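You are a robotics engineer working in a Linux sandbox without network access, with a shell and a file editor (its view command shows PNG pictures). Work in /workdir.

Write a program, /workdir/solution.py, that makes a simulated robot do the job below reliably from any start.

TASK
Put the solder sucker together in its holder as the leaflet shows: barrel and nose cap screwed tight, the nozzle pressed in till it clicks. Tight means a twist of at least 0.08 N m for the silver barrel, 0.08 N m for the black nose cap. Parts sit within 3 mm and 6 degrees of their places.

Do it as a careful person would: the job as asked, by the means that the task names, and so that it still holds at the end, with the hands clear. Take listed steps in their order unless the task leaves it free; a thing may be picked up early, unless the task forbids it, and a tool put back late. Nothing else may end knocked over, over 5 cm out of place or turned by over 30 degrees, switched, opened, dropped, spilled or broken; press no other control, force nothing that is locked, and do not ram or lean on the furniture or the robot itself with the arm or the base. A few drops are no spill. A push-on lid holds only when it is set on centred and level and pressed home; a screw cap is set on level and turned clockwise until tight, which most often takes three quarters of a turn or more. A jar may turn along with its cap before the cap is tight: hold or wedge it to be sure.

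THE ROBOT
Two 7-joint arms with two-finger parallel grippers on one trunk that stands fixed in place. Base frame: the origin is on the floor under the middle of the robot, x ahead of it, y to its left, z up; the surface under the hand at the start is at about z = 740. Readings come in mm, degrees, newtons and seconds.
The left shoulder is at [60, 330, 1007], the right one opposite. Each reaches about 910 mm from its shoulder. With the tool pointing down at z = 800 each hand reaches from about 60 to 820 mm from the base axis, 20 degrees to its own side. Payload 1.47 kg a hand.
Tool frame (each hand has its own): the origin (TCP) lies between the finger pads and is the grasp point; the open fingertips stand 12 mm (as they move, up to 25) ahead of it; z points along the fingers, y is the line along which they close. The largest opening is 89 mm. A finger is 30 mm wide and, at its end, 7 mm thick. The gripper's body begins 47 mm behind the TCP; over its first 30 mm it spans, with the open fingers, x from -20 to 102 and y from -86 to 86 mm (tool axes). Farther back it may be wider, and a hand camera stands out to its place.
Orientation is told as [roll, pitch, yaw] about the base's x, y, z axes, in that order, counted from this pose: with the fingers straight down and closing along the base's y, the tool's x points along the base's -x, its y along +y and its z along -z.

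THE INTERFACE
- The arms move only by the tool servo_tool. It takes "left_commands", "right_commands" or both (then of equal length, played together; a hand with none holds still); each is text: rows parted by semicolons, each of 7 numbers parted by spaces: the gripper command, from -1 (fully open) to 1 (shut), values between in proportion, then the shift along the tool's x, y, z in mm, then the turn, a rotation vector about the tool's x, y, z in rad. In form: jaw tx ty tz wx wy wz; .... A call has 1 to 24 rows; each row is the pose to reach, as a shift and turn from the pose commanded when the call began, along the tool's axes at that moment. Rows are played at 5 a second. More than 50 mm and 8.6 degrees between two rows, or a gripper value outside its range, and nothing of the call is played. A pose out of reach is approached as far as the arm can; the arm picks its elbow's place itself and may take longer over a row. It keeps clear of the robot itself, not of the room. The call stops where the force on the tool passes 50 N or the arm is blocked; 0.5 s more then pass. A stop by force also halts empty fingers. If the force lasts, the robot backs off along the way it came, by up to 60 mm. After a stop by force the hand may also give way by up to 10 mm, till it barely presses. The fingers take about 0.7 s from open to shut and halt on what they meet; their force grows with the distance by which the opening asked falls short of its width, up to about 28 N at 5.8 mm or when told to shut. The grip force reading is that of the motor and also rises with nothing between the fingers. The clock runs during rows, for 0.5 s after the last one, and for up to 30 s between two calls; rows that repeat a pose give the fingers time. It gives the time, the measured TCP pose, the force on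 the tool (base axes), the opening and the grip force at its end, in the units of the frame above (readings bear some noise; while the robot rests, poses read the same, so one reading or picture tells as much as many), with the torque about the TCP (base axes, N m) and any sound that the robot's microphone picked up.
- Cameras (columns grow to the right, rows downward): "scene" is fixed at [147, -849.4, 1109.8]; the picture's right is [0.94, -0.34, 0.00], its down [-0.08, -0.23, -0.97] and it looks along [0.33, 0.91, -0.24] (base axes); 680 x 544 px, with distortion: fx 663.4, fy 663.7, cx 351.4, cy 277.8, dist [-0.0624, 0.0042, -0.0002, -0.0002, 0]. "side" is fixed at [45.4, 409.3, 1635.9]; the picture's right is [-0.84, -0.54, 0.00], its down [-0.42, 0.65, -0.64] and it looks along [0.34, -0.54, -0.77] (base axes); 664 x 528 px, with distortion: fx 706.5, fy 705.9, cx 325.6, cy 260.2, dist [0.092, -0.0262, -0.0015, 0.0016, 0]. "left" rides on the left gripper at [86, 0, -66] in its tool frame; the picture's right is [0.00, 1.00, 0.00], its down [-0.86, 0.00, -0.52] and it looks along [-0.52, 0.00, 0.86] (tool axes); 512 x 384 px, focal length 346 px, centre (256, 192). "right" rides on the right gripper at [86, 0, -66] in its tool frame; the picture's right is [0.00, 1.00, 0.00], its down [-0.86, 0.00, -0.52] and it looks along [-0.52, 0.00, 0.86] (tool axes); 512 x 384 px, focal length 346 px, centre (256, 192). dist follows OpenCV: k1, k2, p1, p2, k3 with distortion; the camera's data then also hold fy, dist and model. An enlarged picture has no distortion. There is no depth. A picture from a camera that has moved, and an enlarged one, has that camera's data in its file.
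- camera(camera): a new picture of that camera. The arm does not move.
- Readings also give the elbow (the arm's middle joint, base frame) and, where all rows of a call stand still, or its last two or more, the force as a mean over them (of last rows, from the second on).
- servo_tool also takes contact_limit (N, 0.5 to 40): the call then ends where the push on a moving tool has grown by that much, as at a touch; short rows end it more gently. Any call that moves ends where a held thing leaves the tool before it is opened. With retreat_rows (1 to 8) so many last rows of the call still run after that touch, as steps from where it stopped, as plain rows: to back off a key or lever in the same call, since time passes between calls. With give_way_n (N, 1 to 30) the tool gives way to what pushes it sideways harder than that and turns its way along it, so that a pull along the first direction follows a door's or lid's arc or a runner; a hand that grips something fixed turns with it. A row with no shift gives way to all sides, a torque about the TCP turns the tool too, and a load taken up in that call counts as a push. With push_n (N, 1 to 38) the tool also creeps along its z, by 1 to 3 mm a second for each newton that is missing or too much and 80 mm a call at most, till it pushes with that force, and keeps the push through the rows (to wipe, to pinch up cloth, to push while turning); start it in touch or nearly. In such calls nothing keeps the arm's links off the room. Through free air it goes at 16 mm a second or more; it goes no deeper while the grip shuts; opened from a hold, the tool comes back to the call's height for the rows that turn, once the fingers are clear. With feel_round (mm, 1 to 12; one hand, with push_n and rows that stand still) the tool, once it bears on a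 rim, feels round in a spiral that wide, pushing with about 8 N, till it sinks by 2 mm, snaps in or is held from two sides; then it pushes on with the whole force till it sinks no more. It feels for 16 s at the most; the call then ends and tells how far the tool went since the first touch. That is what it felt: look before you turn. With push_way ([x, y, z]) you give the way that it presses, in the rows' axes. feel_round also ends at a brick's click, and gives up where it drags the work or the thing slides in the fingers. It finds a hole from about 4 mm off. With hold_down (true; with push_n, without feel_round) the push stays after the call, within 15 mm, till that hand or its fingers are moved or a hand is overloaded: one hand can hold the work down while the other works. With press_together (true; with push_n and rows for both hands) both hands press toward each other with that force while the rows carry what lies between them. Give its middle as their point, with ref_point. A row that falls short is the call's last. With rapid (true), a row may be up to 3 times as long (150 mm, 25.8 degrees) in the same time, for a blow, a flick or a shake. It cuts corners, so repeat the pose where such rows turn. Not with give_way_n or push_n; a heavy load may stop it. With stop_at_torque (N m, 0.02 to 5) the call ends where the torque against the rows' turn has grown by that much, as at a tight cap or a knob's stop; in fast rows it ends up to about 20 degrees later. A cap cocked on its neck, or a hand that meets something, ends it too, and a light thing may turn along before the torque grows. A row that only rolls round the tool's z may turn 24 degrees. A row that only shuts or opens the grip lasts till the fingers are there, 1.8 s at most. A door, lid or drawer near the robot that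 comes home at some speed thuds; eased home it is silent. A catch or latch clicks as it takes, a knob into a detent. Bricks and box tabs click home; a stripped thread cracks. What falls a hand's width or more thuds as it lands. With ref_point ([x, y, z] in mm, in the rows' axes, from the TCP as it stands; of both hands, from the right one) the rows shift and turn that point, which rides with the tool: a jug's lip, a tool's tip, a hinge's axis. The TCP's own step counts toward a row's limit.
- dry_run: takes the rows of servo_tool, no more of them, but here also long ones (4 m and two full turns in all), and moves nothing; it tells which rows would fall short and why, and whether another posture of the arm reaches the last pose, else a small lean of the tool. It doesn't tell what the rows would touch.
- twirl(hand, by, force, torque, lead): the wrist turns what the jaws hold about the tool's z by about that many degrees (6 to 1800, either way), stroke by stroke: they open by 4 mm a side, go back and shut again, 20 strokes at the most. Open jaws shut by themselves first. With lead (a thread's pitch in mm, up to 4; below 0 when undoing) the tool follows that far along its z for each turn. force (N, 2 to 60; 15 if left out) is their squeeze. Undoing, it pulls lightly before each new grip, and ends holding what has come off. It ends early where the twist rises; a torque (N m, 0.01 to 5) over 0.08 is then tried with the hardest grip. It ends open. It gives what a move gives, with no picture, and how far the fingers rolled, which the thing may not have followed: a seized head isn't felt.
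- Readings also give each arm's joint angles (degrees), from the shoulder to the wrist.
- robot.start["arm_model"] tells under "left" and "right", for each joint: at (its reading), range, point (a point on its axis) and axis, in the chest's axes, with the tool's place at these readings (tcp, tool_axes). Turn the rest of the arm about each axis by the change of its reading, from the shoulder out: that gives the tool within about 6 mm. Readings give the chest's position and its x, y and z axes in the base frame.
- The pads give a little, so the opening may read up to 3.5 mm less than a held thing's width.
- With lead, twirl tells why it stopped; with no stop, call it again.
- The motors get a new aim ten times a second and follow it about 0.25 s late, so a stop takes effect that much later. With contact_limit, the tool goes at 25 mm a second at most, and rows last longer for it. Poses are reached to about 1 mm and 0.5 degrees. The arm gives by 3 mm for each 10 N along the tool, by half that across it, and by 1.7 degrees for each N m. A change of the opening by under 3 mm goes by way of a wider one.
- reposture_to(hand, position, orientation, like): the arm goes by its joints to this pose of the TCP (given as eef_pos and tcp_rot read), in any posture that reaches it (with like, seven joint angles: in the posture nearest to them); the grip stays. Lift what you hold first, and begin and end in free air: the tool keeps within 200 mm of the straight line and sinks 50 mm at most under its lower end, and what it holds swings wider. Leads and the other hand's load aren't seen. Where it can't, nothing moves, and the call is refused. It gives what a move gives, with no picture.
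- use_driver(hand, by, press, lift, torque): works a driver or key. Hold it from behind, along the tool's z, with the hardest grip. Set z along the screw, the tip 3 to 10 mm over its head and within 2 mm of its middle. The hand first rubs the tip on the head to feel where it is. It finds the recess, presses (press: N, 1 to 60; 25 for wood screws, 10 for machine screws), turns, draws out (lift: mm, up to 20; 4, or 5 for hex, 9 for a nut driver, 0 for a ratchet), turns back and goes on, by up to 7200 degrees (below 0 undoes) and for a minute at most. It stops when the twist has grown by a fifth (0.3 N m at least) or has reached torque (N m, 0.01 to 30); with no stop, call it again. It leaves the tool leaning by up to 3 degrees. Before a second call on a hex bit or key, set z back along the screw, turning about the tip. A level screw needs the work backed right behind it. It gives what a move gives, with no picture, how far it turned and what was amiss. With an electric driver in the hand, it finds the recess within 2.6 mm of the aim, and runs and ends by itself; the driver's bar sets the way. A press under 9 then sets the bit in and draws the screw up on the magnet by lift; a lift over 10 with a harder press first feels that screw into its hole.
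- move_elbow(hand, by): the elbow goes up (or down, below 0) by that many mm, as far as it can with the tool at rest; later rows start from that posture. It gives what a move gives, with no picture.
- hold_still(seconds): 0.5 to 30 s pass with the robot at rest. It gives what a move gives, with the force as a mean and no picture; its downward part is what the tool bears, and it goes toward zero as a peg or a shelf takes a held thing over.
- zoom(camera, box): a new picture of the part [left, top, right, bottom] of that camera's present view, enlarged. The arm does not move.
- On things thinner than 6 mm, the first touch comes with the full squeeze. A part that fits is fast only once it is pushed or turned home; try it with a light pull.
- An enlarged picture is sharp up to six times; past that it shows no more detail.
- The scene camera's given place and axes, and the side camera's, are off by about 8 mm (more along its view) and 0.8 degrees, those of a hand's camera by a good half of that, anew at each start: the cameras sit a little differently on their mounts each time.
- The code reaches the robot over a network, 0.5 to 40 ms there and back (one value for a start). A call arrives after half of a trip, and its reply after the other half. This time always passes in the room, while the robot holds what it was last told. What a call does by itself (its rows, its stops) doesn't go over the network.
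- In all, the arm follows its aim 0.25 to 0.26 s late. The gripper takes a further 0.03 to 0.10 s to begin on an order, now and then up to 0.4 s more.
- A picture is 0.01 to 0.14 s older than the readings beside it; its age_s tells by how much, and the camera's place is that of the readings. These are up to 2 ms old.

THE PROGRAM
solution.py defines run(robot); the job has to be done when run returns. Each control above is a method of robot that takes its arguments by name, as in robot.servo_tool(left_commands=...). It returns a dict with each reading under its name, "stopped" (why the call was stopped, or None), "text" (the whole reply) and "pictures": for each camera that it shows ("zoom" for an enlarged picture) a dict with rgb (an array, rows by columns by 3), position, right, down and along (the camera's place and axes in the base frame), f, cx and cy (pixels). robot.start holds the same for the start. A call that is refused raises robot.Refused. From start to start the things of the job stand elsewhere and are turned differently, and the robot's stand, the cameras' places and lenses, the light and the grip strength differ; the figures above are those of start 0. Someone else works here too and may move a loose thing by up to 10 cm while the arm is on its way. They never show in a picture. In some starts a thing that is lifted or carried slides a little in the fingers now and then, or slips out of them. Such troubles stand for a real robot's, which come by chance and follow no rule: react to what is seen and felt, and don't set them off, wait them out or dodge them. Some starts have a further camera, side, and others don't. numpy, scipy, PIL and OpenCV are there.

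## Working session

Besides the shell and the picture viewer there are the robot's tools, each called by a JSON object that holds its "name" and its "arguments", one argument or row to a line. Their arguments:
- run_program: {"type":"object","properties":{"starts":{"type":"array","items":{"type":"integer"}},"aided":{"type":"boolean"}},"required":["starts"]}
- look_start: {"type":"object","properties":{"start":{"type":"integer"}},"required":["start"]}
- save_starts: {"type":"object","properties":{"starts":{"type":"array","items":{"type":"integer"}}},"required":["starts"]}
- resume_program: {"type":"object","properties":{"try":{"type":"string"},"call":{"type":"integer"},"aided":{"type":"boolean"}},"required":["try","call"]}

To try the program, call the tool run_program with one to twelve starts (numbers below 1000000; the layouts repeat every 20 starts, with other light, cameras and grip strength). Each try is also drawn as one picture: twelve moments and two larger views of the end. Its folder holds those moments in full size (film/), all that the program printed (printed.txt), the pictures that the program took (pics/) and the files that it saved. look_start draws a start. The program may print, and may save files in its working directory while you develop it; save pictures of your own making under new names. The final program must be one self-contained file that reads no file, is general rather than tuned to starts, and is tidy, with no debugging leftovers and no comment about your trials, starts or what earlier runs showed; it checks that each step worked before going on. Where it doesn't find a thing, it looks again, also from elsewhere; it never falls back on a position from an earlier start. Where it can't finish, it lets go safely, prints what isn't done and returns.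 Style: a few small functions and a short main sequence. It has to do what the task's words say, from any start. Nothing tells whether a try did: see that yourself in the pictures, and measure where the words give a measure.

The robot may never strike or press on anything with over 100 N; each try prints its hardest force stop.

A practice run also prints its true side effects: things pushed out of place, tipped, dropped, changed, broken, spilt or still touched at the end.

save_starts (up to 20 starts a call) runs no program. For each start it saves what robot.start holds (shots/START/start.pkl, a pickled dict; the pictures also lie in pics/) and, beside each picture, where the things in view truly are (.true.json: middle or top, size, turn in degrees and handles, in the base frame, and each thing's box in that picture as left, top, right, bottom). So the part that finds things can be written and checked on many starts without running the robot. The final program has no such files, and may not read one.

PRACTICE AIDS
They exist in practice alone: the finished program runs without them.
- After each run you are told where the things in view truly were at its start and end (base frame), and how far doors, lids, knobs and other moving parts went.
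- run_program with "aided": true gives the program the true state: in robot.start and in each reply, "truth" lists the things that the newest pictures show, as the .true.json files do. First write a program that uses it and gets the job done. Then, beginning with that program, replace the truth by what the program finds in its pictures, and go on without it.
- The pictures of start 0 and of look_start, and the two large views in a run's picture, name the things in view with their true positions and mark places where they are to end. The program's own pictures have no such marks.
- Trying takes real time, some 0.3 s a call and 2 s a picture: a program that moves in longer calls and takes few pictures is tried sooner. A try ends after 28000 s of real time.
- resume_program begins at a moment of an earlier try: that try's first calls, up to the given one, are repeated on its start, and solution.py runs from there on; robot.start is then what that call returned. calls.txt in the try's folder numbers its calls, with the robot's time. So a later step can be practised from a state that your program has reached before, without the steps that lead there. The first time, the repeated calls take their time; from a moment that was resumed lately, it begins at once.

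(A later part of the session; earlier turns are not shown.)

```bash
cd /workdir; for s in 2 7 15 16; do echo == $s; grep -nE "SABOT|>>|snap|thud|real|note|loose" runs/031_start$s/o.txt | cut -c1-230; done; for s in 2 15; do grep -nE "fit nozzle" runs/031_start$s/o.txt | cut -c1-200; done; for s in 7 16; do grep -nE "fit nozzle" runs/031_start$s/o.txt | cut -c1-200; done
```

```text
== 2
13:  note None 23 s
14:  loose {'handle': [546, 70, 745], 'piston': [542, 160, 745], 'barrel': [554, -54, 740], 'spring': [284, -36, 740], 'filter': [430, 162, 766], 'cap': [474, 98, 766], 'nozzle': [432, 66, 760]}
19:  SABOTAGE piston head
21:>> A try at the piston failed: sabotage
29:  note piston 31 s
30:  loose {'piston': [386, -171, 816], 'barrel': [554, -54, 740], 'spring': [284, -36, 740], 'filter': [430, 162, 766], 'cap': [474, 98, 766], 'nozzle': [432, 66, 760]}
55:  SABOTAGE nozzle loose
58:>> A try at the nozzle failed: sabotage
61:  note nozzle 21 s
62:  loose {'nozzle': [480, -88, 760]}
67:#694 t1216.0 servo_tool right n3 {} -> [486.4, -50.9, 940.4] [-0.1, 0.7, -0.1] F[0.9, 0.4, 8.1] T[0.01, 0.01, -0.01] gap 12.1 24.5 heard: snap
69:real 885 calls 711 rss 352
== 7
13:  note None 25 s
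14:  loose {'handle': [602, -72, 745], 'piston': [608, 18, 745], 'barrel': [356, -174, 740], 'spring': [612, -188, 740], 'filter': [503, 4, 766], 'cap': [546, 18, 766], 'nozzle': [488, -66, 760]}
19:  SABOTAGE piston head
21:>> A try at the piston failed: sabotage
29:  note piston 29 s
30:  loose {'piston': [389, 120, 816], 'barrel': [356, -174, 740], 'spring': [612, -188, 740], 'filter': [503, 4, 766], 'cap': [546, 18, 766], 'nozzle': [488, -66, 760]}
55:  SABOTAGE tip
58:#599 t1090.2 servo_tool right n3 {} -> [484.3, -199.5, 948.0] [0.3, 0.0, -0.1] F[0.1, -0.3, 10.2] T[-0.01, 0.0, 0.01] gap 5.5 26.6 heard: snap
60:real 781 calls 618 rss 359
== 15
14:  note None 28 s
15:  loose {'handle': [562, 92, 745], 'piston': [605, 171, 745], 'barrel': [404, 42, 740], 'spring': [428, -33, 740], 'filter': [532, 202, 766], 'cap': [492, 174, 766], 'nozzle': [461, 146, 760]}
33:  SABOTAGE filter drop
34:#361 t608.9 servo_tool left n4 {} -> [504.4, 56.7, 959.2] [-0.3, 0.2, 15.1] F[-0.2, -0.1, 0.7] T[0.02, 0.0, -0.04] gap 20.8 0.0 heard: thud
35:>> A try at the filter failed: sabotage
40:  note filter 12 s
41:  loose {'filter': [516, 124, 766], 'cap': [491, 176, 766], 'nozzle': [461, 146, 760]}
53:  SABOTAGE nozzle loose
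56:>> A try at the nozzle failed: sabotage
59:  note nozzle 14 s
60:  loose {'nozzle': [648, 174, 746]}
65:#632 t1046.3 servo_tool right n3 {} -> [485.4, -50.8, 940.1] [0.5, -0.1, 0.1] F[0.4, 0.1, 8.8] T[0.0, 0.0, 0.02] gap 11.9 28.0 heard: snap
67:real 770 calls 651 rss 343
== 16
13:  note None 28 s
14:  loose {'handle': [528, 45, 745], 'piston': [527, 134, 745], 'barrel': [281, 164, 740], 'spring': [598, 171, 740], 'filter': [420, 116, 766], 'cap': [468, 33, 766], 'nozzle': [414, 40, 760]}
19:  SABOTAGE piston drop
20:#156 t246.6 servo_tool right n4 {} -> [478.7, 37.3, 948.2] [2.3, 0.0, 0.3] F[-0.2, 0.3, -0.3] T[-0.01, -0.01, 0.0] gap 20.4 0.1 heard: thud
21:>> A try at the piston failed: sabotage
29:  note piston 32 s
30:  loose {'piston': [536, 16, 748], 'barrel': [281, 164, 740], 'spring': [598, 171, 740], 'filter': [420, 116, 766], 'cap': [468, 33, 766], 'nozzle': [414, 40, 760]}
55:  SABOTAGE tip
58:#604 t1083.5 servo_tool right n3 {} -> [434.5, -50.7, 948.4] [-0.2, -0.5, 0.0] F[-0.2, 0.2, 8.2] T[0.0, -0.01, -0.03] gap 5.6 20.9 heard: snap
60:real 782 calls 621 rss 359
54:  fit nozzle 0.44 foot [431.54  66.18 760.07] axis [-0.01 -0.13] yaw -0.0 | moved [-0.96  0.18  0.07] top [-0.96  0.11  0.07] pics [64, 65]
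56:  fit nozzle 0.30 foot [486.35 -49.12 928.38] axis [ 0.53 -0.06] yaw -0.5 | moved [0.   0.44 0.51] top [0.27 0.53 0.51] pics [66, 67, 68]
63:  fit nozzle 0.38 foot [485.18 -49.97 911.87] axis [ 0.5  -0.18] yaw -0.8 | moved [-0.26  0.13  6.3 ] top [-0.02  0.07  6.3 ] pics [72, 73]
64:  fit nozzle 0.43 foot [484.97 -49.77 912.16] axis [ 0.5  -0.18] yaw -0.8 | moved [-0.21  0.19  0.28] top [-0.21  0.19  0.28] pics [74, 75]
65:  fit nozzle 0.27 foot [485.34 -49.31 926.84] axis [-0.84 -0.44] yaw -0.0 | moved [-0.42  1.52 -0.31] top [-0.69  1.35 -0.31] pics [76, 77, 78]
68:  fit nozzle 0.33 foot [484.99 -49.83 905.81] axis [0.43 0.31] yaw -0.7 | moved [-0.12 -0.03 -5.81] top [ 0.11  0.11 -5.81] pics [82, 83]
52:  fit nozzle 0.39 foot [461.35 146.86 759.42] axis [-0.11  0.11] yaw 0.0 | moved [ 0.35  1.36 -0.58] top [ 0.3   1.41 -0.58] pics [63, 64]
54:  fit nozzle 0.25 foot [483.4  -48.4  927.33] axis [ 0.46 -0.11] yaw 0.5 | moved [-0.98  0.73  0.61] top [-0.75  0.71  0.61] pics [65, 66, 67]
61:  fit nozzle 0.37 foot [484.58 -49.94 912.56] axis [0.09 0.36] yaw -0.4 | moved [-0.18  0.36  1.28] top [-0.15  0.53  1.28] pics [71, 72]
62:  fit nozzle 0.42 foot [484.86 -50.   912.22] axis [0.09 0.36] yaw -0.4 | moved [ 0.28 -0.06 -0.34] top [ 0.28 -0.06 -0.34] pics [73, 74]
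63:  fit nozzle 0.30 foot [484.49 -50.39 926.17] axis [-0.52  0.09] yaw 0.0 | moved [-0.58 -0.01 -0.25] top [-0.63 -0.05 -0.25] pics [75, 76, 77]
66:  fit nozzle 0.39 foot [484.52 -49.9  905.75] axis [ 0.29 -0.02] yaw -0.8 | moved [-0.14  0.09 -5.6 ] top [-0.04  0.07 -5.6 ] pics [81, 82]
54:  fit nozzle 0.44 foot [487.96 -65.44 760.38] axis [0.3 0.1] yaw -0.0 | moved [-0.04  0.56  0.38] top [0.11 0.61 0.38] pics [64, 65]
56:  fit nozzle 0.13 foot [ 485.17 -199.43  928.76] axis [0.16 0.02] yaw -0.6 | moved [0.6  1.15 0.58] top [0.53 1.16 0.58] pics [66, 67, 68]
59:  fit nozzle 0.41 foot [ 485.07 -199.42  905.91] axis [ 0.58 -1.1 ] yaw -1.5 | moved [ 0.34  0.42 -5.56] top [ 0.61 -0.07 -5.57] pics [72, 73]
54:  fit nozzle 0.41 foot [415.05  40.85 760.39] axis [0.07 0.06] yaw -0.0 | moved [0.55 0.35 0.39] top [0.58 0.37 0.39] pics [65, 66]
56:  fit nozzle 0.30 foot [434.57 -49.33 917.24] axis [ 0.69 -0.17] yaw 0.4 | moved [ 0.03  0.61 -8.25] top [ 0.34  0.44 -8.25] pics [67, 68, 69]
59:  fit nozzle 0.31 foot [434.59 -49.65 905.92] axis [0.32 0.34] yaw 0.4 | moved [-0.62  0.68 -5.15] top [-0.59  0.9  -5.15] pics [73, 74]
```

```bash
cd /workdir; cp dev/sol.py dev/sol_v7.py; cp dev/wrap.py solution.py; cat solution.py
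```

```text
import sys; sys.path.insert(0,'/workdir/dev')
from hooks import run
```

{"name": "run_program", "arguments": {
  "starts": [140,141,142,143,144,145,146,147,148,149,150,151]
}}

```text
start 140: the program ran to its end; ended at 899 s after 516 calls; force stops 0; side effects: none; picture: runs/032_start140/film.png
truly, at the start (base frame, mm): blue sucker handle middle [377.0, 0.0, 789.0], turned -115.0 degrees; brass piston middle [416.0, 81.0, 783.0], turned -115.0 degrees; steel spring middle [564.0, 129.0, 760.0], turned -52.0 degrees; yellow filter middle [329.0, 5.0, 771.0], turned 112.0 degrees; silver barrel middle [546.0, 8.0, 777.0], turned -5.0 degrees; black nose cap middle [307.0, 70.0, 774.0], turned -177.0 degrees; white nozzle middle [274.0, 46.0, 774.0], turned -115.0 degrees; sucker parts block middle [347.0, 65.0, 753.0], turned -115.0 degrees; silver heat sink middle [445.0, -390.0, 750.0], turned -95.0 degrees; yellow taped transformer middle [325.0, -390.0, 754.0], turned -84.0 degrees; brown flat box left side middle [401.0, -476.0, 741.0], turned to 0.0 degrees (shut 90.0, open 0.0); leaflet middle [759.0, -107.0, 873.0], turned -85.0 degrees; brown flat box left back ear middle [493.0, -476.0, 741.0], turned to 0.0 degrees (shut 90.0, open 0.0); brown flat box left front ear middle [307.0, -476.0, 741.0], turned to -0.0 degrees (shut 90.0, open 0.0)
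truly, at the end (base frame, mm): blue sucker handle middle [434.0, -100.0, 792.0], turned -91.0 degrees; brass piston middle [434.0, -100.0, 814.0], turned -115.0 degrees; steel spring middle [434.0, -100.0, 872.0], turned -33.0 degrees; yellow filter middle [435.0, -100.0, 897.0], turned 119.0 degrees; silver barrel middle [435.0, -100.0, 866.0], turned -5.0 degrees; black nose cap middle [435.0, -100.0, 903.0], turned 168.0 degrees; white nozzle middle [435.0, -100.0, 919.0], turned -115.0 degrees; silver heat sink middle [445.0, -390.0, 750.0], turned -95.0 degrees; yellow taped transformer middle [325.0, -390.0, 754.0], turned -84.0 degrees; brown flat box left side middle [401.0, -476.0, 741.0], turned to 0.0 degrees (shut 90.0, open 0.0); brown flat box left back ear middle [493.0, -476.0, 741.0], turned to 0.0 degrees (shut 90.0, open 0.0); brown flat box left front ear middle [307.0, -476.0, 741.0], turned to -0.0 degrees (shut 90.0, open 0.0); brown flat box left lid wing middle [583.0, -486.0, 741.0], turned to 0.0 degrees (shut 90.0, open 0.0); brown flat box middle [402.0, -590.0, 741.0], turned -90.0 degrees; brown flat box back wall middle [493.0, -590.0, 741.0], turned to -0.0 degrees (shut 90.0, open 0.0); brown flat box front wall middle [310.0, -590.0, 741.0], turned to -0.0 degrees (shut 90.0, open 0.0)
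truly, parts that move: brown flat box left side turns from 90 (shut) to 0 (open) degrees: 0 at the start, 0 to 0 on the way, 0 at the end; brown flat box left back ear turns from 90 (shut) to 0 (open) degrees: 0 at the start, 0 to 0 on the way, 0 at the end; brown flat box left front ear turns from 90 (shut) to 0 (open) degrees: -0 at the start, -0 to -0 on the way, -0 at the end; brown flat box left lid wing turns from 90 (shut) to 0 (open) degrees: 0 at the start, 0 to 0 on the way, 0 at the end; brown flat box back wall turns from 90 (shut) to 0 (open) degrees: -0 at the start, -0 to -0 on the way, -0 at the end; brown flat box front wall turns from 90 (shut) to 0 (open) degrees: -0 at the start, -0 to -0 on the way, -0 at the end

start 141: the program ran to its end; ended at 902 s after 511 calls; force stops 0; side effects: none; picture: runs/032_start141/film.png
truly, at the start (base frame, mm): blue sucker handle middle [485.0, 59.0, 789.0], turned -99.0 degrees; brass piston middle [500.0, 148.0, 783.0], turned -99.0 degrees; steel spring middle [362.0, -85.0, 760.0], turned 89.0 degrees; yellow filter middle [388.0, 169.0, 771.0], turned -99.0 degrees; silver barrel middle [552.0, 148.0, 777.0], turned -176.0 degrees; black nose cap middle [381.0, 122.0, 774.0], turned -99.0 degrees; white nozzle middle [373.0, 74.0, 774.0], turned -99.0 degrees; sucker parts block middle [438.0, 113.0, 753.0], turned -99.0 degrees; silver heat sink middle [445.0, -340.0, 750.0], turned -95.0 degrees; yellow taped transformer middle [325.0, -340.0, 754.0], turned -84.0 degrees; leaflet middle [706.0, -19.0, 873.0], turned -99.0 degrees; brown flat box left side middle [401.0, -426.0, 741.0], turned to 0.0 degrees (shut 90.0, open 0.0); brown flat box left back ear middle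 [493.0, -426.0, 741.0], turned to 0.0 degrees (shut 90.0, open 0.0); brown flat box left front ear middle [307.0, -426.0, 741.0], turned to -0.0 degrees (shut 90.0, open 0.0); brown flat box left lid wing middle [583.0, -436.0, 741.0], turned to 0.0 degrees (shut 90.0, open 0.0)
truly, at the end (base frame, mm): blue sucker handle middle [434.0, -50.0, 792.0], turned -92.0 degrees; brass piston middle [436.0, -50.0, 814.0], turned -100.0 degrees; steel spring middle [434.0, -50.0, 872.0], turned 107.0 degrees; yellow filter middle [434.0, -50.0, 897.0], turned -26.0 degrees; silver barrel middle [435.0, -50.0, 866.0], turned -178.0 degrees; black nose cap middle [435.0, -50.0, 903.0], turned -130.0 degrees; white nozzle middle [435.0, -50.0, 919.0], turned -99.0 degrees; silver heat sink middle [445.0, -340.0, 750.0], turned -95.0 degrees; yellow taped transformer middle [325.0, -340.0, 754.0], turned -84.0 degrees; brown flat box left side middle [401.0, -426.0, 741.0], turned to 0.0 degrees (shut 90.0, open 0.0); brown flat box left back ear middle [493.0, -426.0, 741.0], turned to 0.0 degrees (shut 90.0, open 0.0); brown flat box left front ear middle [307.0, -426.0, 741.0], turned to -0.0 degrees (shut 90.0, open 0.0); brown flat box left lid wing middle [583.0, -436.0, 741.0], turned to 0.0 degrees (shut 90.0, open 0.0); brown flat box middle [402.0, -540.0, 741.0], turned -90.0 degrees; brown flat box back wall middle [493.0, -540.0, 741.0], turned to -0.0 degrees (shut 90.0, open 0.0); brown flat box front wall middle [310.0, -540.0, 741.0], turned to -0.0 degrees (shut 90.0, open 0.0)
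truly, parts that move: brown flat box left side turns from 90 (shut) to 0 (open) degrees: 0 at the start, 0 to 0 on the way, 0 at the end; brown flat box left back ear turns from 90 (shut) to 0 (open) degrees: 0 at the start, 0 to 0 on the way, 0 at the end; brown flat box left front ear turns from 90 (shut) to 0 (open) degrees: -0 at the start, -0 to -0 on the way, -0 at the end; brown flat box left lid wing turns from 90 (shut) to 0 (open) degrees: 0 at the start, 0 to 0 on the way, 0 at the end; brown flat box back wall turns from 90 (shut) to 0 (open) degrees: -0 at the start, -0 to -0 on the way, -0 at the end; brown flat box front wall turns from 90 (shut) to 0 (open) degrees: -0 at the start, -0 to -0 on the way, -0 at the end

start 142: the program ran to its end; ended at 887 s after 511 calls; force stops 0; side effects: none; picture: runs/032_start142/film.png
truly, at the start (base frame, mm): blue sucker handle middle [544.0, 71.0, 789.0], turned -89.0 degrees; brass piston middle [543.0, 161.0, 783.0], turned -89.0 degrees; steel spring middle [284.0, -37.0, 760.0], turned -157.0 degrees; yellow filter middle [429.0, 162.0, 771.0], turned -89.0 degrees; silver barrel middle [554.0, -55.0, 777.0], turned -115.0 degrees; black nose cap middle [474.0, 97.0, 774.0], turned -3.0 degrees; white nozzle middle [431.0, 66.0, 774.0], turned -89.0 degrees; sucker parts block middle [488.0, 116.0, 753.0], turned -89.0 degrees; yellow taped transformer middle [375.0, -340.0, 754.0], turned -84.0 degrees; silver heat sink middle [495.0, -340.0, 750.0], turned -95.0 degrees; brown flat box left side middle [451.0, -426.0, 741.0], turned to 0.0 degrees (shut 90.0, open 0.0); brown flat box left front ear middle [357.0, -426.0, 741.0], turned to -0.0 degrees (shut 90.0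, open 0.0); brown flat box left back ear middle [543.0, -426.0, 741.0], turned to 0.0 degrees (shut 90.0, open 0.0); brown flat box left lid wing middle [633.0, -436.0, 741.0], turned to 0.0 degrees (shut 90.0, open 0.0); leaflet middle [809.0, -62.0, 873.0], turned -92.0 degrees
truly, at the end (base frame, mm): blue sucker handle middle [484.0, -50.0, 792.0], turned -92.0 degrees; brass piston middle [485.0, -49.0, 814.0], turned -90.0 degrees; steel spring middle [483.0, -49.0, 872.0], turned -176.0 degrees; yellow filter middle [485.0, -49.0, 897.0], turned -92.0 degrees; silver barrel middle [485.0, -50.0, 866.0], turned -116.0 degrees; black nose cap middle [485.0, -50.0, 903.0], turned -5.0 degrees; white nozzle middle [485.0, -50.0, 920.0], turned -88.0 degrees; yellow taped transformer middle [375.0, -340.0, 754.0], turned -84.0 degrees; silver heat sink middle [495.0, -340.0, 750.0], turned -95.0 degrees; brown flat box left side middle [451.0, -426.0, 741.0], turned to 0.0 degrees (shut 90.0, open 0.0); brown flat box left front ear middle [357.0, -426.0, 741.0], turned to -0.0 degrees (shut 90.0, open 0.0); brown flat box left back ear middle [543.0, -426.0, 741.0], turned to 0.0 degrees (shut 90.0, open 0.0); brown flat box middle [452.0, -540.0, 741.0], turned -90.0 degrees; brown flat box front wall middle [360.0, -540.0, 741.0], turned to -0.0 degrees (shut 90.0, open 0.0); brown flat box wall top middle [334.0, -540.0, 741.0], turned to -0.0 degrees (shut 90.0, open 0.0); brown flat box back wall middle [543.0, -540.0, 741.0], turned to -0.0 degrees (shut 90.0, open 0.0)
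truly, parts that move: brown flat box left side turns from 90 (shut) to 0 (open) degrees: 0 at the start, 0 to 0 on the way, 0 at the end; brown flat box left front ear turns from 90 (shut) to 0 (open) degrees: -0 at the start, -0 to -0 on the way, -0 at the end; brown flat box left back ear turns from 90 (shut) to 0 (open) degrees: 0 at the start, 0 to 0 on the way, 0 at the end; brown flat box left lid wing turns from 90 (shut) to 0 (open) degrees: 0 at the start, 0 to 0 on the way, 0 at the end; brown flat box front wall turns from 90 (shut) to 0 (open) degrees: -0 at the start, -0 to -0 on the way, -0 at the end; brown flat box wall top turns from 90 (shut) to 0 (open) degrees: -0 at the start, -0 to -0 on the way, -0 at the end; brown flat box back wall turns from 90 (shut) to 0 (open) degrees: -0 at the start, -0 to -0 on the way, -0 at the end

start 143: the program ran to its end; ended at 1019 s after 592 calls; force stops 0; side effects: none; picture: runs/032_start143/film.png
truly, at the start (base frame, mm): blue sucker handle middle [559.0, 71.0, 789.0], turned -88.0 degrees; brass piston middle [557.0, 161.0, 783.0], turned -88.0 degrees; steel spring middle [378.0, 102.0, 760.0], turned -175.0 degrees; yellow filter middle [525.0, 150.0, 771.0], turned -110.0 degrees; silver barrel middle [493.0, 225.0, 777.0], turned 142.0 degrees; black nose cap middle [506.0, 56.0, 774.0], turned 1.0 degrees; white nozzle middle [446.0, 65.0, 774.0], turned -88.0 degrees; sucker parts block middle [503.0, 115.0, 753.0], turned -88.0 degrees; yellow taped transformer middle [375.0, -290.0, 754.0], turned -84.0 degrees; silver heat sink middle [495.0, -290.0, 750.0], turned -95.0 degrees
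truly, at the end (base frame, mm): blue sucker handle middle [483.0, 0.0, 792.0], turned -91.0 degrees; brass piston middle [484.0, 0.0, 814.0], turned -84.0 degrees; steel spring middle [486.0, 1.0, 872.0], turned -164.0 degrees; yellow filter middle [485.0, 0.0, 897.0], turned -111.0 degrees; silver barrel middle [485.0, 0.0, 866.0], turned 139.0 degrees; black nose cap middle [485.0, 0.0, 903.0], turned -27.0 degrees; white nozzle middle [485.0, 0.0, 919.0], turned -74.0 degrees; yellow taped transformer middle [375.0, -290.0, 754.0], turned -84.0 degrees; brown flat box left side middle [451.0, -376.0, 741.0], turned to 0.0 degrees (shut 90.0, open 0.0); silver heat sink middle [495.0, -290.0, 750.0], turned -95.0 degrees; brown flat box left front ear middle [357.0, -376.0, 741.0], turned to -0.0 degrees (shut 90.0, open 0.0); brown flat box left back ear middle [542.0, -376.0, 741.0], turned to 0.0 degrees (shut 90.0, open 0.0); brown flat box middle [451.0, -490.0, 741.0], turned -90.0 degrees; brown flat box front wall middle [360.0, -490.0, 741.0], turned to -0.0 degrees (shut 90.0, open 0.0); brown flat box wall top middle [334.0, -490.0, 741.0], turned to -0.0 degrees (shut 90.0, open 0.0); brown flat box back wall middle [543.0, -490.0, 741.0], turned to -0.0 degrees (shut 90.0, open 0.0)
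truly, parts that move: brown flat box left side turns from 90 (shut) to 0 (open) degrees: 0 at the start, 0 to 0 on the way, 0 at the end; brown flat box left front ear turns from 90 (shut) to 0 (open) degrees: -0 at the start, -0 to -0 on the way, -0 at the end; brown flat box left back ear turns from 90 (shut) to 0 (open) degrees: 0 at the start, 0 to 0 on the way, 0 at the end; brown flat box front wall turns from 90 (shut) to 0 (open) degrees: -0 at the start, -0 to -0 on the way, -0 at the end; brown flat box wall top turns from 90 (shut) to 0 (open) degrees: -0 at the start, -0 to -0 on the way, -0 at the end; brown flat box back wall turns from 90 (shut) to 0 (open) degrees: -0 at the start, -0 to -0 on the way, -0 at the end; brown flat box left lid wing turns from 90 (shut) to 0 (open) degrees: 0 at the start, 0 to 0 on the way, 0 at the end; brown flat box inner wall turns from 90 (shut) to 0 (open) degrees: 0 at the start, 0 to 0 on the way, 0 at the end
A try at the filter failed: the filter was not found

start 144: the program ran to its end; ended at 915 s after 526 calls; force stops 0; side effects: none; picture: runs/032_start144/film.png
truly, at the start (base frame, mm): blue sucker handle middle [554.0, 74.0, 789.0], turned -90.0 degrees; brass piston middle [556.0, 165.0, 783.0], turned -90.0 degrees; steel spring middle [594.0, -12.0, 760.0], turned 144.0 degrees; yellow filter middle [430.0, 119.0, 771.0], turned 56.0 degrees; silver barrel middle [313.0, 8.0, 777.0], turned -176.0 degrees; black nose cap middle [513.0, 161.0, 774.0], turned -77.0 degrees; white nozzle middle [442.0, 72.0, 774.0], turned -90.0 degrees; sucker parts block middle [500.0, 120.0, 753.0], turned -90.0 degrees; yellow taped transformer middle [375.0, -340.0, 754.0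], turned -84.0 degrees; leaflet middle [770.0, 84.0, 873.0], turned -89.0 degrees; silver heat sink middle [495.0, -340.0, 750.0], turned -95.0 degrees
truly, at the end (base frame, mm): blue sucker handle middle [483.0, -50.0, 792.0], turned -91.0 degrees; brass piston middle [485.0, -49.0, 814.0], turned -91.0 degrees; steel spring middle [485.0, -49.0, 872.0], turned 170.0 degrees; yellow filter middle [485.0, -50.0, 897.0], turned 44.0 degrees; silver barrel middle [485.0, -50.0, 866.0], turned -177.0 degrees; black nose cap middle [485.0, -50.0, 903.0], turned -78.0 degrees; white nozzle middle [485.0, -50.0, 919.0], turned -89.0 degrees; yellow taped transformer middle [375.0, -340.0, 754.0], turned -84.0 degrees; silver heat sink middle [495.0, -340.0, 750.0], turned -95.0 degrees; brown flat box left side middle [451.0, -426.0, 741.0], turned to 0.0 degrees (shut 90.0, open 0.0); brown flat box left front ear middle [357.0, -426.0, 741.0], turned to -0.0 degrees (shut 90.0, open 0.0); brown flat box left back ear middle [543.0, -426.0, 741.0], turned to 0.0 degrees (shut 90.0, open 0.0); brown flat box middle [452.0, -540.0, 741.0], turned -90.0 degrees; brown flat box front wall middle [360.0, -540.0, 741.0], turned to -0.0 degrees (shut 90.0, open 0.0); brown flat box wall top middle [334.0, -540.0, 741.0], turned to -0.0 degrees (shut 90.0, open 0.0); brown flat box back wall middle [543.0, -540.0, 741.0], turned to -0.0 degrees (shut 90.0, open 0.0)
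truly, parts that move: brown flat box left side turns from 90 (shut) to 0 (open) degrees: 0 at the start, 0 to 0 on the way, 0 at the end; brown flat box left front ear turns from 90 (shut) to 0 (open) degrees: -0 at the start, -0 to -0 on the way, -0 at the end; brown flat box left back ear turns from 90 (shut) to 0 (open) degrees: 0 at the start, 0 to 0 on the way, 0 at the end; brown flat box front wall turns from 90 (shut) to 0 (open) degrees: -0 at the start, -0 to -0 on the way, -0 at the end; brown flat box wall top turns from 90 (shut) to 0 (open) degrees: -0 at the start, -0 to -0 on the way, -0 at the end; brown flat box back wall turns from 90 (shut) to 0 (open) degrees: -0 at the start, -0 to -0 on the way, -0 at the end; brown flat box left lid wing turns from 90 (shut) to 0 (open) degrees: 0 at the start, 0 to 0 on the way, 0 at the end; brown flat box inner wall turns from 90 (shut) to 0 (open) degrees: 0 at the start, 0 to 0 on the way, 0 at the end

start 145: the program ran to its end; ended at 899 s after 508 calls; force stops 0; side effects: none; picture: runs/032_start145/film.png
truly, at the start (base frame, mm): blue sucker handle middle [513.0, 30.0, 789.0], turned -106.0 degrees; brass piston middle [539.0, 116.0, 783.0], turned -106.0 degrees; steel spring middle [561.0, -64.0, 760.0], turned -165.0 degrees; yellow filter middle [422.0, 163.0, 771.0], turned 164.0 degrees; silver barrel middle [680.0, 63.0, 777.0], turned -53.0 degrees; black nose cap middle [538.0, 70.0, 774.0], turned -18.0 degrees; white nozzle middle [404.0, 59.0, 774.0], turned -106.0 degrees; sucker parts block middle [473.0, 89.0, 753.0], turned -106.0 degrees; yellow taped transformer middle [425.0, -390.0, 754.0], turned -84.0 degrees
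truly, at the end (base frame, mm): blue sucker handle middle [534.0, -100.0, 792.0], turned -91.0 degrees; brass piston middle [535.0, -99.0, 814.0], turned -105.0 degrees; steel spring middle [536.0, -99.0, 872.0], turned -62.0 degrees; yellow filter middle [535.0, -99.0, 897.0], turned 164.0 degrees; silver barrel middle [535.0, -100.0, 866.0], turned -54.0 degrees; black nose cap middle [535.0, -100.0, 903.0], turned -19.0 degrees; white nozzle middle [535.0, -100.0, 919.0], turned -106.0 degrees; yellow taped transformer middle [425.0, -390.0, 754.0], turned -84.0 degrees; silver heat sink middle [545.0, -390.0, 750.0], turned -95.0 degrees; brown flat box left front ear middle [407.0, -476.0, 741.0], turned to -0.0 degrees (shut 90.0, open 0.0); brown flat box left side middle [501.0, -476.0, 741.0], turned to 0.0 degrees (shut 90.0, open 0.0); brown flat box left back ear middle [593.0, -476.0, 741.0], turned to 0.0 degrees (shut 90.0, open 0.0); brown flat box front wall middle [410.0, -590.0, 741.0], turned to -0.0 degrees (shut 90.0, open 0.0); brown flat box wall top middle [384.0, -590.0, 741.0], turned to -0.0 degrees (shut 90.0, open 0.0); brown flat box inner wall middle [358.0, -590.0, 741.0], turned to 0.0 degrees (shut 90.0, open 0.0); brown flat box middle [502.0, -590.0, 741.0], turned -90.0 degrees
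truly, parts that move: brown flat box left front ear turns from 90 (shut) to 0 (open) degrees: -0 at the start, -0 to -0 on the way, -0 at the end; brown flat box left side turns from 90 (shut) to 0 (open) degrees: 0 at the start, 0 to 0 on the way, 0 at the end; brown flat box left back ear turns from 90 (shut) to 0 (open) degrees: 0 at the start, 0 to 0 on the way, 0 at the end; brown flat box front wall turns from 90 (shut) to 0 (open) degrees: -0 at the start, -0 to -0 on the way, -0 at the end; brown flat box wall top turns from 90 (shut) to 0 (open) degrees: -0 at the start, -0 to -0 on the way, -0 at the end; brown flat box inner wall turns from 90 (shut) to 0 (open) degrees: 0 at the start, 0 to 0 on the way, 0 at the end; brown flat box left lid wing turns from 90 (shut) to 0 (open) degrees: 0 at the start, 0 to 0 on the way, 0 at the end

start 146: the program ran to its end; ended at 907 s after 529 calls; force stops 0; side effects: none; picture: runs/032_start146/film.png
truly, at the start (base frame, mm): blue sucker handle middle [550.0, 69.0, 789.0], turned -87.0 degrees; brass piston middle [546.0, 160.0, 783.0], turned -87.0 degrees; steel spring middle [304.0, -14.0, 760.0], turned 129.0 degrees; yellow filter middle [503.0, 170.0, 771.0], turned -75.0 degrees; silver barrel middle [645.0, -95.0, 777.0], turned -87.0 degrees; black nose cap middle [472.0, 91.0, 774.0], turned -13.0 degrees; white nozzle middle [438.0, 61.0, 774.0], turned -87.0 degrees; silver heat sink middle [495.0, -340.0, 750.0], turned -95.0 degrees; yellow taped transformer middle [375.0, -340.0, 754.0], turned -84.0 degrees; sucker parts block middle [493.0, 112.0, 753.0], turned -87.0 degrees; brown flat box left side middle [451.0, -426.0, 741.0], turned to 0.0 degrees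 (shut 90.0, open 0.0); brown flat box left back ear middle [543.0, -426.0, 741.0], turned to 0.0 degrees (shut 90.0, open 0.0); brown flat box left front ear middle [357.0, -426.0, 741.0], turned to -0.0 degrees (shut 90.0, open 0.0); brown flat box left lid wing middle [633.0, -436.0, 741.0], turned to 0.0 degrees (shut 90.0, open 0.0); leaflet middle [812.0, -49.0, 873.0], turned -89.0 degrees; brown flat box middle [452.0, -540.0, 741.0], turned -90.0 degrees
truly, at the end (base frame, mm): blue sucker handle middle [483.0, -50.0, 792.0], turned -91.0 degrees; brass piston middle [484.0, -50.0, 814.0], turned -86.0 degrees; steel spring middle [484.0, -49.0, 872.0], turned 137.0 degrees; yellow filter middle [485.0, -50.0, 897.0], turned -75.0 degrees; silver barrel middle [485.0, -50.0, 866.0], turned -89.0 degrees; black nose cap middle [485.0, -50.0, 903.0], turned -15.0 degrees; white nozzle middle [485.0, -50.0, 919.0], turned -85.0 degrees; yellow taped transformer middle [375.0, -340.0, 754.0], turned -84.0 degrees; silver heat sink middle [495.0, -340.0, 750.0], turned -95.0 degrees; brown flat box left side middle [451.0, -426.0, 741.0], turned to 0.0 degrees (shut 90.0, open 0.0); brown flat box left front ear middle [357.0, -426.0, 741.0], turned to -0.0 degrees (shut 90.0, open 0.0); brown flat box left back ear middle [543.0, -426.0, 741.0], turned to 0.0 degrees (shut 90.0, open 0.0); brown flat box middle [452.0, -540.0, 741.0], turned -90.0 degrees; brown flat box front wall middle [360.0, -540.0, 741.0], turned to -0.0 degrees (shut 90.0, open 0.0); brown flat box wall top middle [334.0, -540.0, 741.0], turned to -0.0 degrees (shut 90.0, open 0.0); brown flat box back wall middle [543.0, -540.0, 741.0], turned to -0.0 degrees (shut 90.0, open 0.0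)
truly, parts that move: brown flat box left side turns from 90 (shut) to 0 (open) degrees: 0 at the start, 0 to 0 on the way, 0 at the end; brown flat box left back ear turns from 90 (shut) to 0 (open) degrees: 0 at the start, 0 to 0 on the way, 0 at the end; brown flat box left front ear turns from 90 (shut) to 0 (open) degrees: -0 at the start, -0 to -0 on the way, -0 at the end; brown flat box left lid wing turns from 90 (shut) to 0 (open) degrees: 0 at the start, 0 to 0 on the way, 0 at the end; brown flat box front wall turns from 90 (shut) to 0 (open) degrees: -0 at the start, -0 to -0 on the way, -0 at the end; brown flat box wall top turns from 90 (shut) to 0 (open) degrees: -0 at the start, -0 to -0 on the way, -0 at the end; brown flat box back wall turns from 90 (shut) to 0 (open) degrees: -0 at the start, -0 to -0 on the way, -0 at the end

start 147: the program ran to its end; ended at 887 s after 499 calls; force stops 0; side effects: none; picture: runs/032_start147/film.png
truly, at the start (base frame, mm): blue sucker handle middle [600.0, -71.0, 789.0], turned -94.0 degrees; brass piston middle [608.0, 19.0, 783.0], turned -94.0 degrees; steel spring middle [611.0, -187.0, 760.0], turned -61.0 degrees; yellow filter middle [503.0, 5.0, 771.0], turned 161.0 degrees; silver barrel middle [355.0, -174.0, 777.0], turned 27.0 degrees; black nose cap middle [546.0, 19.0, 774.0], turned 74.0 degrees; white nozzle middle [488.0, -66.0, 774.0], turned -94.0 degrees; sucker parts block middle [549.0, -22.0, 753.0], turned -94.0 degrees; silver heat sink middle [495.0, -490.0, 750.0], turned -95.0 degrees; yellow taped transformer middle [375.0, -490.0, 754.0], turned -84.0 degrees; brown flat box left side middle [451.0, -576.0, 741.0], turned to 0.0 degrees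 (shut 90.0, open 0.0); brown flat box left back ear middle [542.0, -576.0, 741.0], turned to 0.0 degrees (shut 90.0, open 0.0); brown flat box left front ear middle [357.0, -576.0, 741.0], turned to -0.0 degrees (shut 90.0, open 0.0); brown flat box left lid wing middle [632.0, -586.0, 741.0], turned to 0.0 degrees (shut 90.0, open 0.0); brown flat box middle [451.0, -690.0, 741.0], turned -90.0 degrees; brown flat box back wall middle [543.0, -690.0, 741.0], turned to -0.0 degrees (shut 90.0, open 0.0)
truly, at the end (base frame, mm): blue sucker handle middle [484.0, -200.0, 792.0], turned -91.0 degrees; brass piston middle [485.0, -200.0, 814.0], turned -95.0 degrees; steel spring middle [485.0, -198.0, 872.0], turned -33.0 degrees; yellow filter middle [485.0, -199.0, 897.0], turned 147.0 degrees; silver barrel middle [485.0, -200.0, 866.0], turned 26.0 degrees; black nose cap middle [485.0, -200.0, 903.0], turned 73.0 degrees; white nozzle middle [485.0, -200.0, 919.0], turned -94.0 degrees; yellow taped transformer middle [375.0, -490.0, 754.0], turned -84.0 degrees; silver heat sink middle [495.0, -490.0, 750.0], turned -95.0 degrees; brown flat box left side middle [451.0, -576.0, 741.0], turned to 0.0 degrees (shut 90.0, open 0.0); brown flat box left front ear middle [357.0, -576.0, 741.0], turned to -0.0 degrees (shut 90.0, open 0.0); brown flat box left back ear middle [542.0, -576.0, 741.0], turned to 0.0 degrees (shut 90.0, open 0.0)
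truly, parts that move: brown flat box left side turns from 90 (shut) to 0 (open) degrees: 0 at the start, 0 to 0 on the way, 0 at the end; brown flat box left back ear turns from 90 (shut) to 0 (open) degrees: 0 at the start, 0 to 0 on the way, 0 at the end; brown flat box left front ear turns from 90 (shut) to 0 (open) degrees: -0 at the start, -0 to -0 on the way, -0 at the end; brown flat box left lid wing turns from 90 (shut) to 0 (open) degrees: 0 at the start, 0 to 0 on the way, 0 at the end; brown flat box back wall turns from 90 (shut) to 0 (open) degrees: -0 at the start, -0 to -0 on the way, -0 at the end

start 148: the program ran to its end; ended at 919 s after 513 calls; force stops 0; side effects: none; picture: runs/032_start148/film.png
truly, at the start (base frame, mm): blue sucker handle middle [570.0, 128.0, 789.0], turned -88.0 degrees; brass piston middle [567.0, 219.0, 783.0], turned -88.0 degrees; steel spring middle [380.0, -40.0, 760.0], turned 174.0 degrees; yellow filter middle [474.0, 221.0, 771.0], turned -24.0 degrees; silver barrel middle [529.0, 58.0, 777.0], turned -4.0 degrees; black nose cap middle [578.0, 171.0, 774.0], turned 96.0 degrees; white nozzle middle [458.0, 121.0, 774.0], turned -88.0 degrees; sucker parts block middle [514.0, 172.0, 753.0], turned -88.0 degrees; silver heat sink middle [445.0, -290.0, 750.0], turned -95.0 degrees; yellow taped transformer middle [325.0, -290.0, 754.0], turned -84.0 degrees; brown flat box left side middle [401.0, -376.0, 741.0], turned to 0.0 degrees (shut 90.0, open 0.0); brown flat box left back ear middle [493.0, -376.0, 741.0], turned to 0.0 degrees (shut 90.0, open 0.0); brown flat box left front ear middle [307.0, -376.0, 741.0], turned to -0.0 degrees (shut 90.0, open 0.0); leaflet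 middle [747.0, -14.0, 873.0], turned -87.0 degrees; brown flat box left lid wing middle [582.0, -386.0, 741.0], turned to 0.0 degrees (shut 90.0, open 0.0); brown flat box middle [401.0, -490.0, 741.0], turned -90.0 degrees
truly, at the end (base frame, mm): blue sucker handle middle [433.0, 0.0, 792.0], turned -90.0 degrees; brass piston middle [435.0, 0.0, 814.0], turned -87.0 degrees; steel spring middle [434.0, 1.0, 872.0], turned 165.0 degrees; yellow filter middle [435.0, 0.0, 897.0], turned -26.0 degrees; silver barrel middle [435.0, 0.0, 866.0], turned -5.0 degrees; black nose cap middle [435.0, 0.0, 903.0], turned 96.0 degrees; white nozzle middle [435.0, 0.0, 919.0], turned -87.0 degrees; silver heat sink middle [445.0, -290.0, 750.0], turned -95.0 degrees; brown flat box left side middle [401.0, -376.0, 741.0], turned to 0.0 degrees (shut 90.0, open 0.0); brown flat box left back ear middle [493.0, -376.0, 741.0], turned to 0.0 degrees (shut 90.0, open 0.0); yellow taped transformer middle [325.0, -290.0, 754.0], turned -84.0 degrees; brown flat box left front ear middle [307.0, -376.0, 741.0], turned to -0.0 degrees (shut 90.0, open 0.0); brown flat box middle [401.0, -490.0, 741.0], turned -90.0 degrees; brown flat box back wall middle [493.0, -490.0, 741.0], turned to -0.0 degrees (shut 90.0, open 0.0); brown flat box left lid wing middle [582.0, -386.0, 741.0], turned to 0.0 degrees (shut 90.0, open 0.0); brown flat box front wall middle [310.0, -490.0, 741.0], turned to -0.0 degrees (shut 90.0, open 0.0)
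truly, parts that move: brown flat box left side turns from 90 (shut) to 0 (open) degrees: 0 at the start, 0 to 0 on the way, 0 at the end; brown flat box left back ear turns from 90 (shut) to 0 (open) degrees: 0 at the start, 0 to 0 on the way, 0 at the end; brown flat box left front ear turns from 90 (shut) to 0 (open) degrees: -0 at the start, -0 to -0 on the way, -0 at the end; brown flat box left lid wing turns from 90 (shut) to 0 (open) degrees: 0 at the start, 0 to 0 on the way, 0 at the end; brown flat box back wall turns from 90 (shut) to 0 (open) degrees: -0 at the start, -0 to -0 on the way, -0 at the end; brown flat box front wall turns from 90 (shut) to 0 (open) degrees: -0 at the start, -0 to -0 on the way, -0 at the end; brown flat box wall top turns from 90 (shut) to 0 (open) degrees: -0 at the start, -0 to -0 on the way, -0 at the end; brown flat box lid turns from 90 (shut) to 0 (open) degrees: -0 at the start, -0 to -0 on the way, -0 at the end

start 149: the program ran to its end; ended at 862 s after 505 calls; force stops 0; side effects: none; picture: runs/032_start149/film.png
truly, at the start (base frame, mm): blue sucker handle middle [418.0, 108.0, 789.0], turned -97.0 degrees; brass piston middle [429.0, 198.0, 783.0], turned -97.0 degrees; steel spring middle [496.0, -53.0, 760.0], turned -1.0 degrees; yellow filter middle [371.0, 191.0, 771.0], turned 166.0 degrees; silver barrel middle [501.0, 145.0, 777.0], turned 6.0 degrees; black nose cap middle [348.0, 123.0, 774.0], turned 110.0 degrees; white nozzle middle [306.0, 119.0, 774.0], turned -97.0 degrees; sucker parts block middle [369.0, 160.0, 753.0], turned -97.0 degrees; yellow taped transformer middle [325.0, -290.0, 754.0], turned -84.0 degrees; silver heat sink middle [445.0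, -290.0, 750.0], turned -95.0 degrees; leaflet middle [709.0, 45.0, 873.0], turned -89.0 degrees; brown flat box left side middle [401.0, -376.0, 741.0], turned to 0.0 degrees (shut 90.0, open 0.0); brown flat box left front ear middle [307.0, -376.0, 741.0], turned to -0.0 degrees (shut 90.0, open 0.0); brown flat box left back ear middle [493.0, -376.0, 741.0], turned to 0.0 degrees (shut 90.0, open 0.0)
truly, at the end (base frame, mm): blue sucker handle middle [434.0, 0.0, 792.0], turned -91.0 degrees; brass piston middle [434.0, 0.0, 814.0], turned -98.0 degrees; steel spring middle [435.0, 0.0, 872.0], turned -4.0 degrees; yellow filter middle [435.0, 0.0, 897.0], turned 169.0 degrees; silver barrel middle [435.0, 0.0, 866.0], turned 5.0 degrees; black nose cap middle [435.0, 0.0, 903.0], turned 108.0 degrees; white nozzle middle [435.0, 0.0, 920.0], turned -97.0 degrees; silver heat sink middle [445.0, -290.0, 750.0], turned -95.0 degrees; brown flat box left side middle [401.0, -376.0, 741.0], turned to 0.0 degrees (shut 90.0, open 0.0); brown flat box left back ear middle [493.0, -376.0, 741.0], turned to 0.0 degrees (shut 90.0, open 0.0); yellow taped transformer middle [325.0, -290.0, 754.0], turned -84.0 degrees; brown flat box left front ear middle [307.0, -376.0, 741.0], turned to -0.0 degrees (shut 90.0, open 0.0); brown flat box middle [401.0, -490.0, 741.0], turned -90.0 degrees; brown flat box back wall middle [493.0, -490.0, 741.0], turned to -0.0 degrees (shut 90.0, open 0.0); brown flat box left lid wing middle [582.0, -386.0, 741.0], turned to 0.0 degrees (shut 90.0, open 0.0); brown flat box front wall middle [310.0, -490.0, 741.0], turned to -0.0 degrees (shut 90.0, open 0.0)
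truly, parts that move: brown flat box left side turns from 90 (shut) to 0 (open) degrees: 0 at the start, 0 to 0 on the way, 0 at the end; brown flat box left front ear turns from 90 (shut) to 0 (open) degrees: -0 at the start, -0 to -0 on the way, -0 at the end; brown flat box left back ear turns from 90 (shut) to 0 (open) degrees: 0 at the start, 0 to 0 on the way, 0 at the end; brown flat box back wall turns from 90 (shut) to 0 (open) degrees: -0 at the start, -0 to -0 on the way, -0 at the end; brown flat box left lid wing turns from 90 (shut) to 0 (open) degrees: 0 at the start, 0 to 0 on the way, 0 at the end; brown flat box front wall turns from 90 (shut) to 0 (open) degrees: -0 at the start, -0 to -0 on the way, -0 at the end

start 150: the program ran to its end; ended at 901 s after 532 calls; force stops 0; side effects: none; picture: runs/032_start150/film.png
truly, at the start (base frame, mm): blue sucker handle middle [512.0, 17.0, 789.0], turned -108.0 degrees; brass piston middle [541.0, 103.0, 783.0], turned -108.0 degrees; steel spring middle [346.0, 87.0, 760.0], turned 62.0 degrees; yellow filter middle [458.0, 83.0, 771.0], turned 141.0 degrees; silver barrel middle [268.0, 64.0, 777.0], turned -149.0 degrees; black nose cap middle [419.0, 95.0, 774.0], turned -108.0 degrees; white nozzle middle [405.0, 50.0, 774.0], turned -108.0 degrees; leaflet middle [710.0, -149.0, 873.0], turned -89.0 degrees; sucker parts block middle [475.0, 78.0, 753.0], turned -108.0 degrees; silver heat sink middle [445.0, -390.0, 750.0], turned -95.0 degrees; yellow taped transformer middle [325.0, -390.0, 754.0], turned -84.0 degrees
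truly, at the end (base frame, mm): blue sucker handle middle [433.0, -100.0, 792.0], turned -90.0 degrees; brass piston middle [434.0, -101.0, 814.0], turned -108.0 degrees; steel spring middle [436.0, -100.0, 872.0], turned 87.0 degrees; yellow filter middle [435.0, -100.0, 897.0], turned 155.0 degrees; silver barrel middle [435.0, -100.0, 866.0], turned -137.0 degrees; black nose cap middle [435.0, -100.0, 903.0], turned -139.0 degrees; white nozzle middle [435.0, -100.0, 919.0], turned -108.0 degrees; silver heat sink middle [445.0, -390.0, 750.0], turned -95.0 degrees; yellow taped transformer middle [325.0, -390.0, 754.0], turned -84.0 degrees; brown flat box left side middle [401.0, -476.0, 741.0], turned to 0.0 degrees (shut 90.0, open 0.0); brown flat box left back ear middle [492.0, -476.0, 741.0], turned to 0.0 degrees (shut 90.0, open 0.0); brown flat box left front ear middle [307.0, -476.0, 741.0], turned to -0.0 degrees (shut 90.0, open 0.0); brown flat box left lid wing middle [582.0, -486.0, 741.0], turned to 0.0 degrees (shut 90.0, open 0.0); brown flat box middle [401.0, -590.0, 741.0], turned -90.0 degrees; brown flat box back wall middle [493.0, -590.0, 741.0], turned to -0.0 degrees (shut 90.0, open 0.0); leaflet middle [710.0, -149.0, 873.0], turned -89.0 degrees
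truly, parts that move: brown flat box left side turns from 90 (shut) to 0 (open) degrees: 0 at the start, 0 to 0 on the way, 0 at the end; brown flat box left back ear turns from 90 (shut) to 0 (open) degrees: 0 at the start, 0 to 0 on the way, 0 at the end; brown flat box left front ear turns from 90 (shut) to 0 (open) degrees: -0 at the start, -0 to -0 on the way, -0 at the end; brown flat box left lid wing turns from 90 (shut) to 0 (open) degrees: 0 at the start, 0 to 0 on the way, 0 at the end; brown flat box back wall turns from 90 (shut) to 0 (open) degrees: -0 at the start, -0 to -0 on the way, -0 at the end; brown flat box front wall turns from 90 (shut) to 0 (open) degrees: -0 at the start, -0 to -0 on the way, -0 at the end

start 151: the program ran to its end; ended at 865 s after 484 calls; force stops 0; side effects: none; picture: runs/032_start151/film.png
truly, at the start (base frame, mm): blue sucker handle middle [402.0, -84.0, 789.0], turned -59.0 degrees; brass piston middle [356.0, -6.0, 783.0], turned -59.0 degrees; steel spring middle [489.0, 21.0, 760.0], turned 136.0 degrees; yellow filter middle [268.0, -46.0, 771.0], turned 131.0 degrees; silver barrel middle [546.0, -229.0, 777.0], turned 93.0 degrees; black nose cap middle [289.0, -86.0, 774.0], turned -123.0 degrees; white nozzle middle [307.0, -144.0, 774.0], turned -59.0 degrees; sucker parts block middle [331.0, -73.0, 753.0], turned -59.0 degrees; yellow taped transformer middle [325.0, -490.0, 754.0], turned -84.0 degrees; silver heat sink middle [445.0, -490.0, 750.0], turned -95.0 degrees; leaflet middle [712.0, -239.0, 873.0], turned -90.0 degrees
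truly, at the end (base frame, mm): blue sucker handle middle [434.0, -200.0, 792.0], turned -92.0 degrees; brass piston middle [435.0, -200.0, 814.0], turned -60.0 degrees; steel spring middle [434.0, -199.0, 872.0], turned 133.0 degrees; yellow filter middle [435.0, -199.0, 897.0], turned 170.0 degrees; silver barrel middle [435.0, -200.0, 866.0], turned 91.0 degrees; black nose cap middle [435.0, -200.0, 903.0], turned -125.0 degrees; white nozzle middle [435.0, -200.0, 919.0], turned -58.0 degrees; silver heat sink middle [445.0, -490.0, 750.0], turned -95.0 degrees; yellow taped transformer middle [325.0, -490.0, 754.0], turned -84.0 degrees; leaflet middle [712.0, -239.0, 873.0], turned -90.0 degrees; brown flat box left side middle [402.0, -576.0, 741.0], turned to 0.0 degrees (shut 90.0, open 0.0); brown flat box left back ear middle [493.0, -576.0, 741.0], turned to 0.0 degrees (shut 90.0, open 0.0); brown flat box left front ear middle [307.0, -576.0, 741.0], turned to -0.0 degrees (shut 90.0, open 0.0)
truly, parts that move: brown flat box left side turns from 90 (shut) to 0 (open) degrees: 0 at the start, 0 to 0 on the way, 0 at the end; brown flat box left back ear turns from 90 (shut) to 0 (open) degrees: 0 at the start, 0 to 0 on the way, 0 at the end; brown flat box left front ear turns from 90 (shut) to 0 (open) degrees: -0 at the start, -0 to -0 on the way, -0 at the end; brown flat box left lid wing turns from 90 (shut) to 0 (open) degrees: 0 at the start, 0 to 0 on the way, 0 at the end
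```

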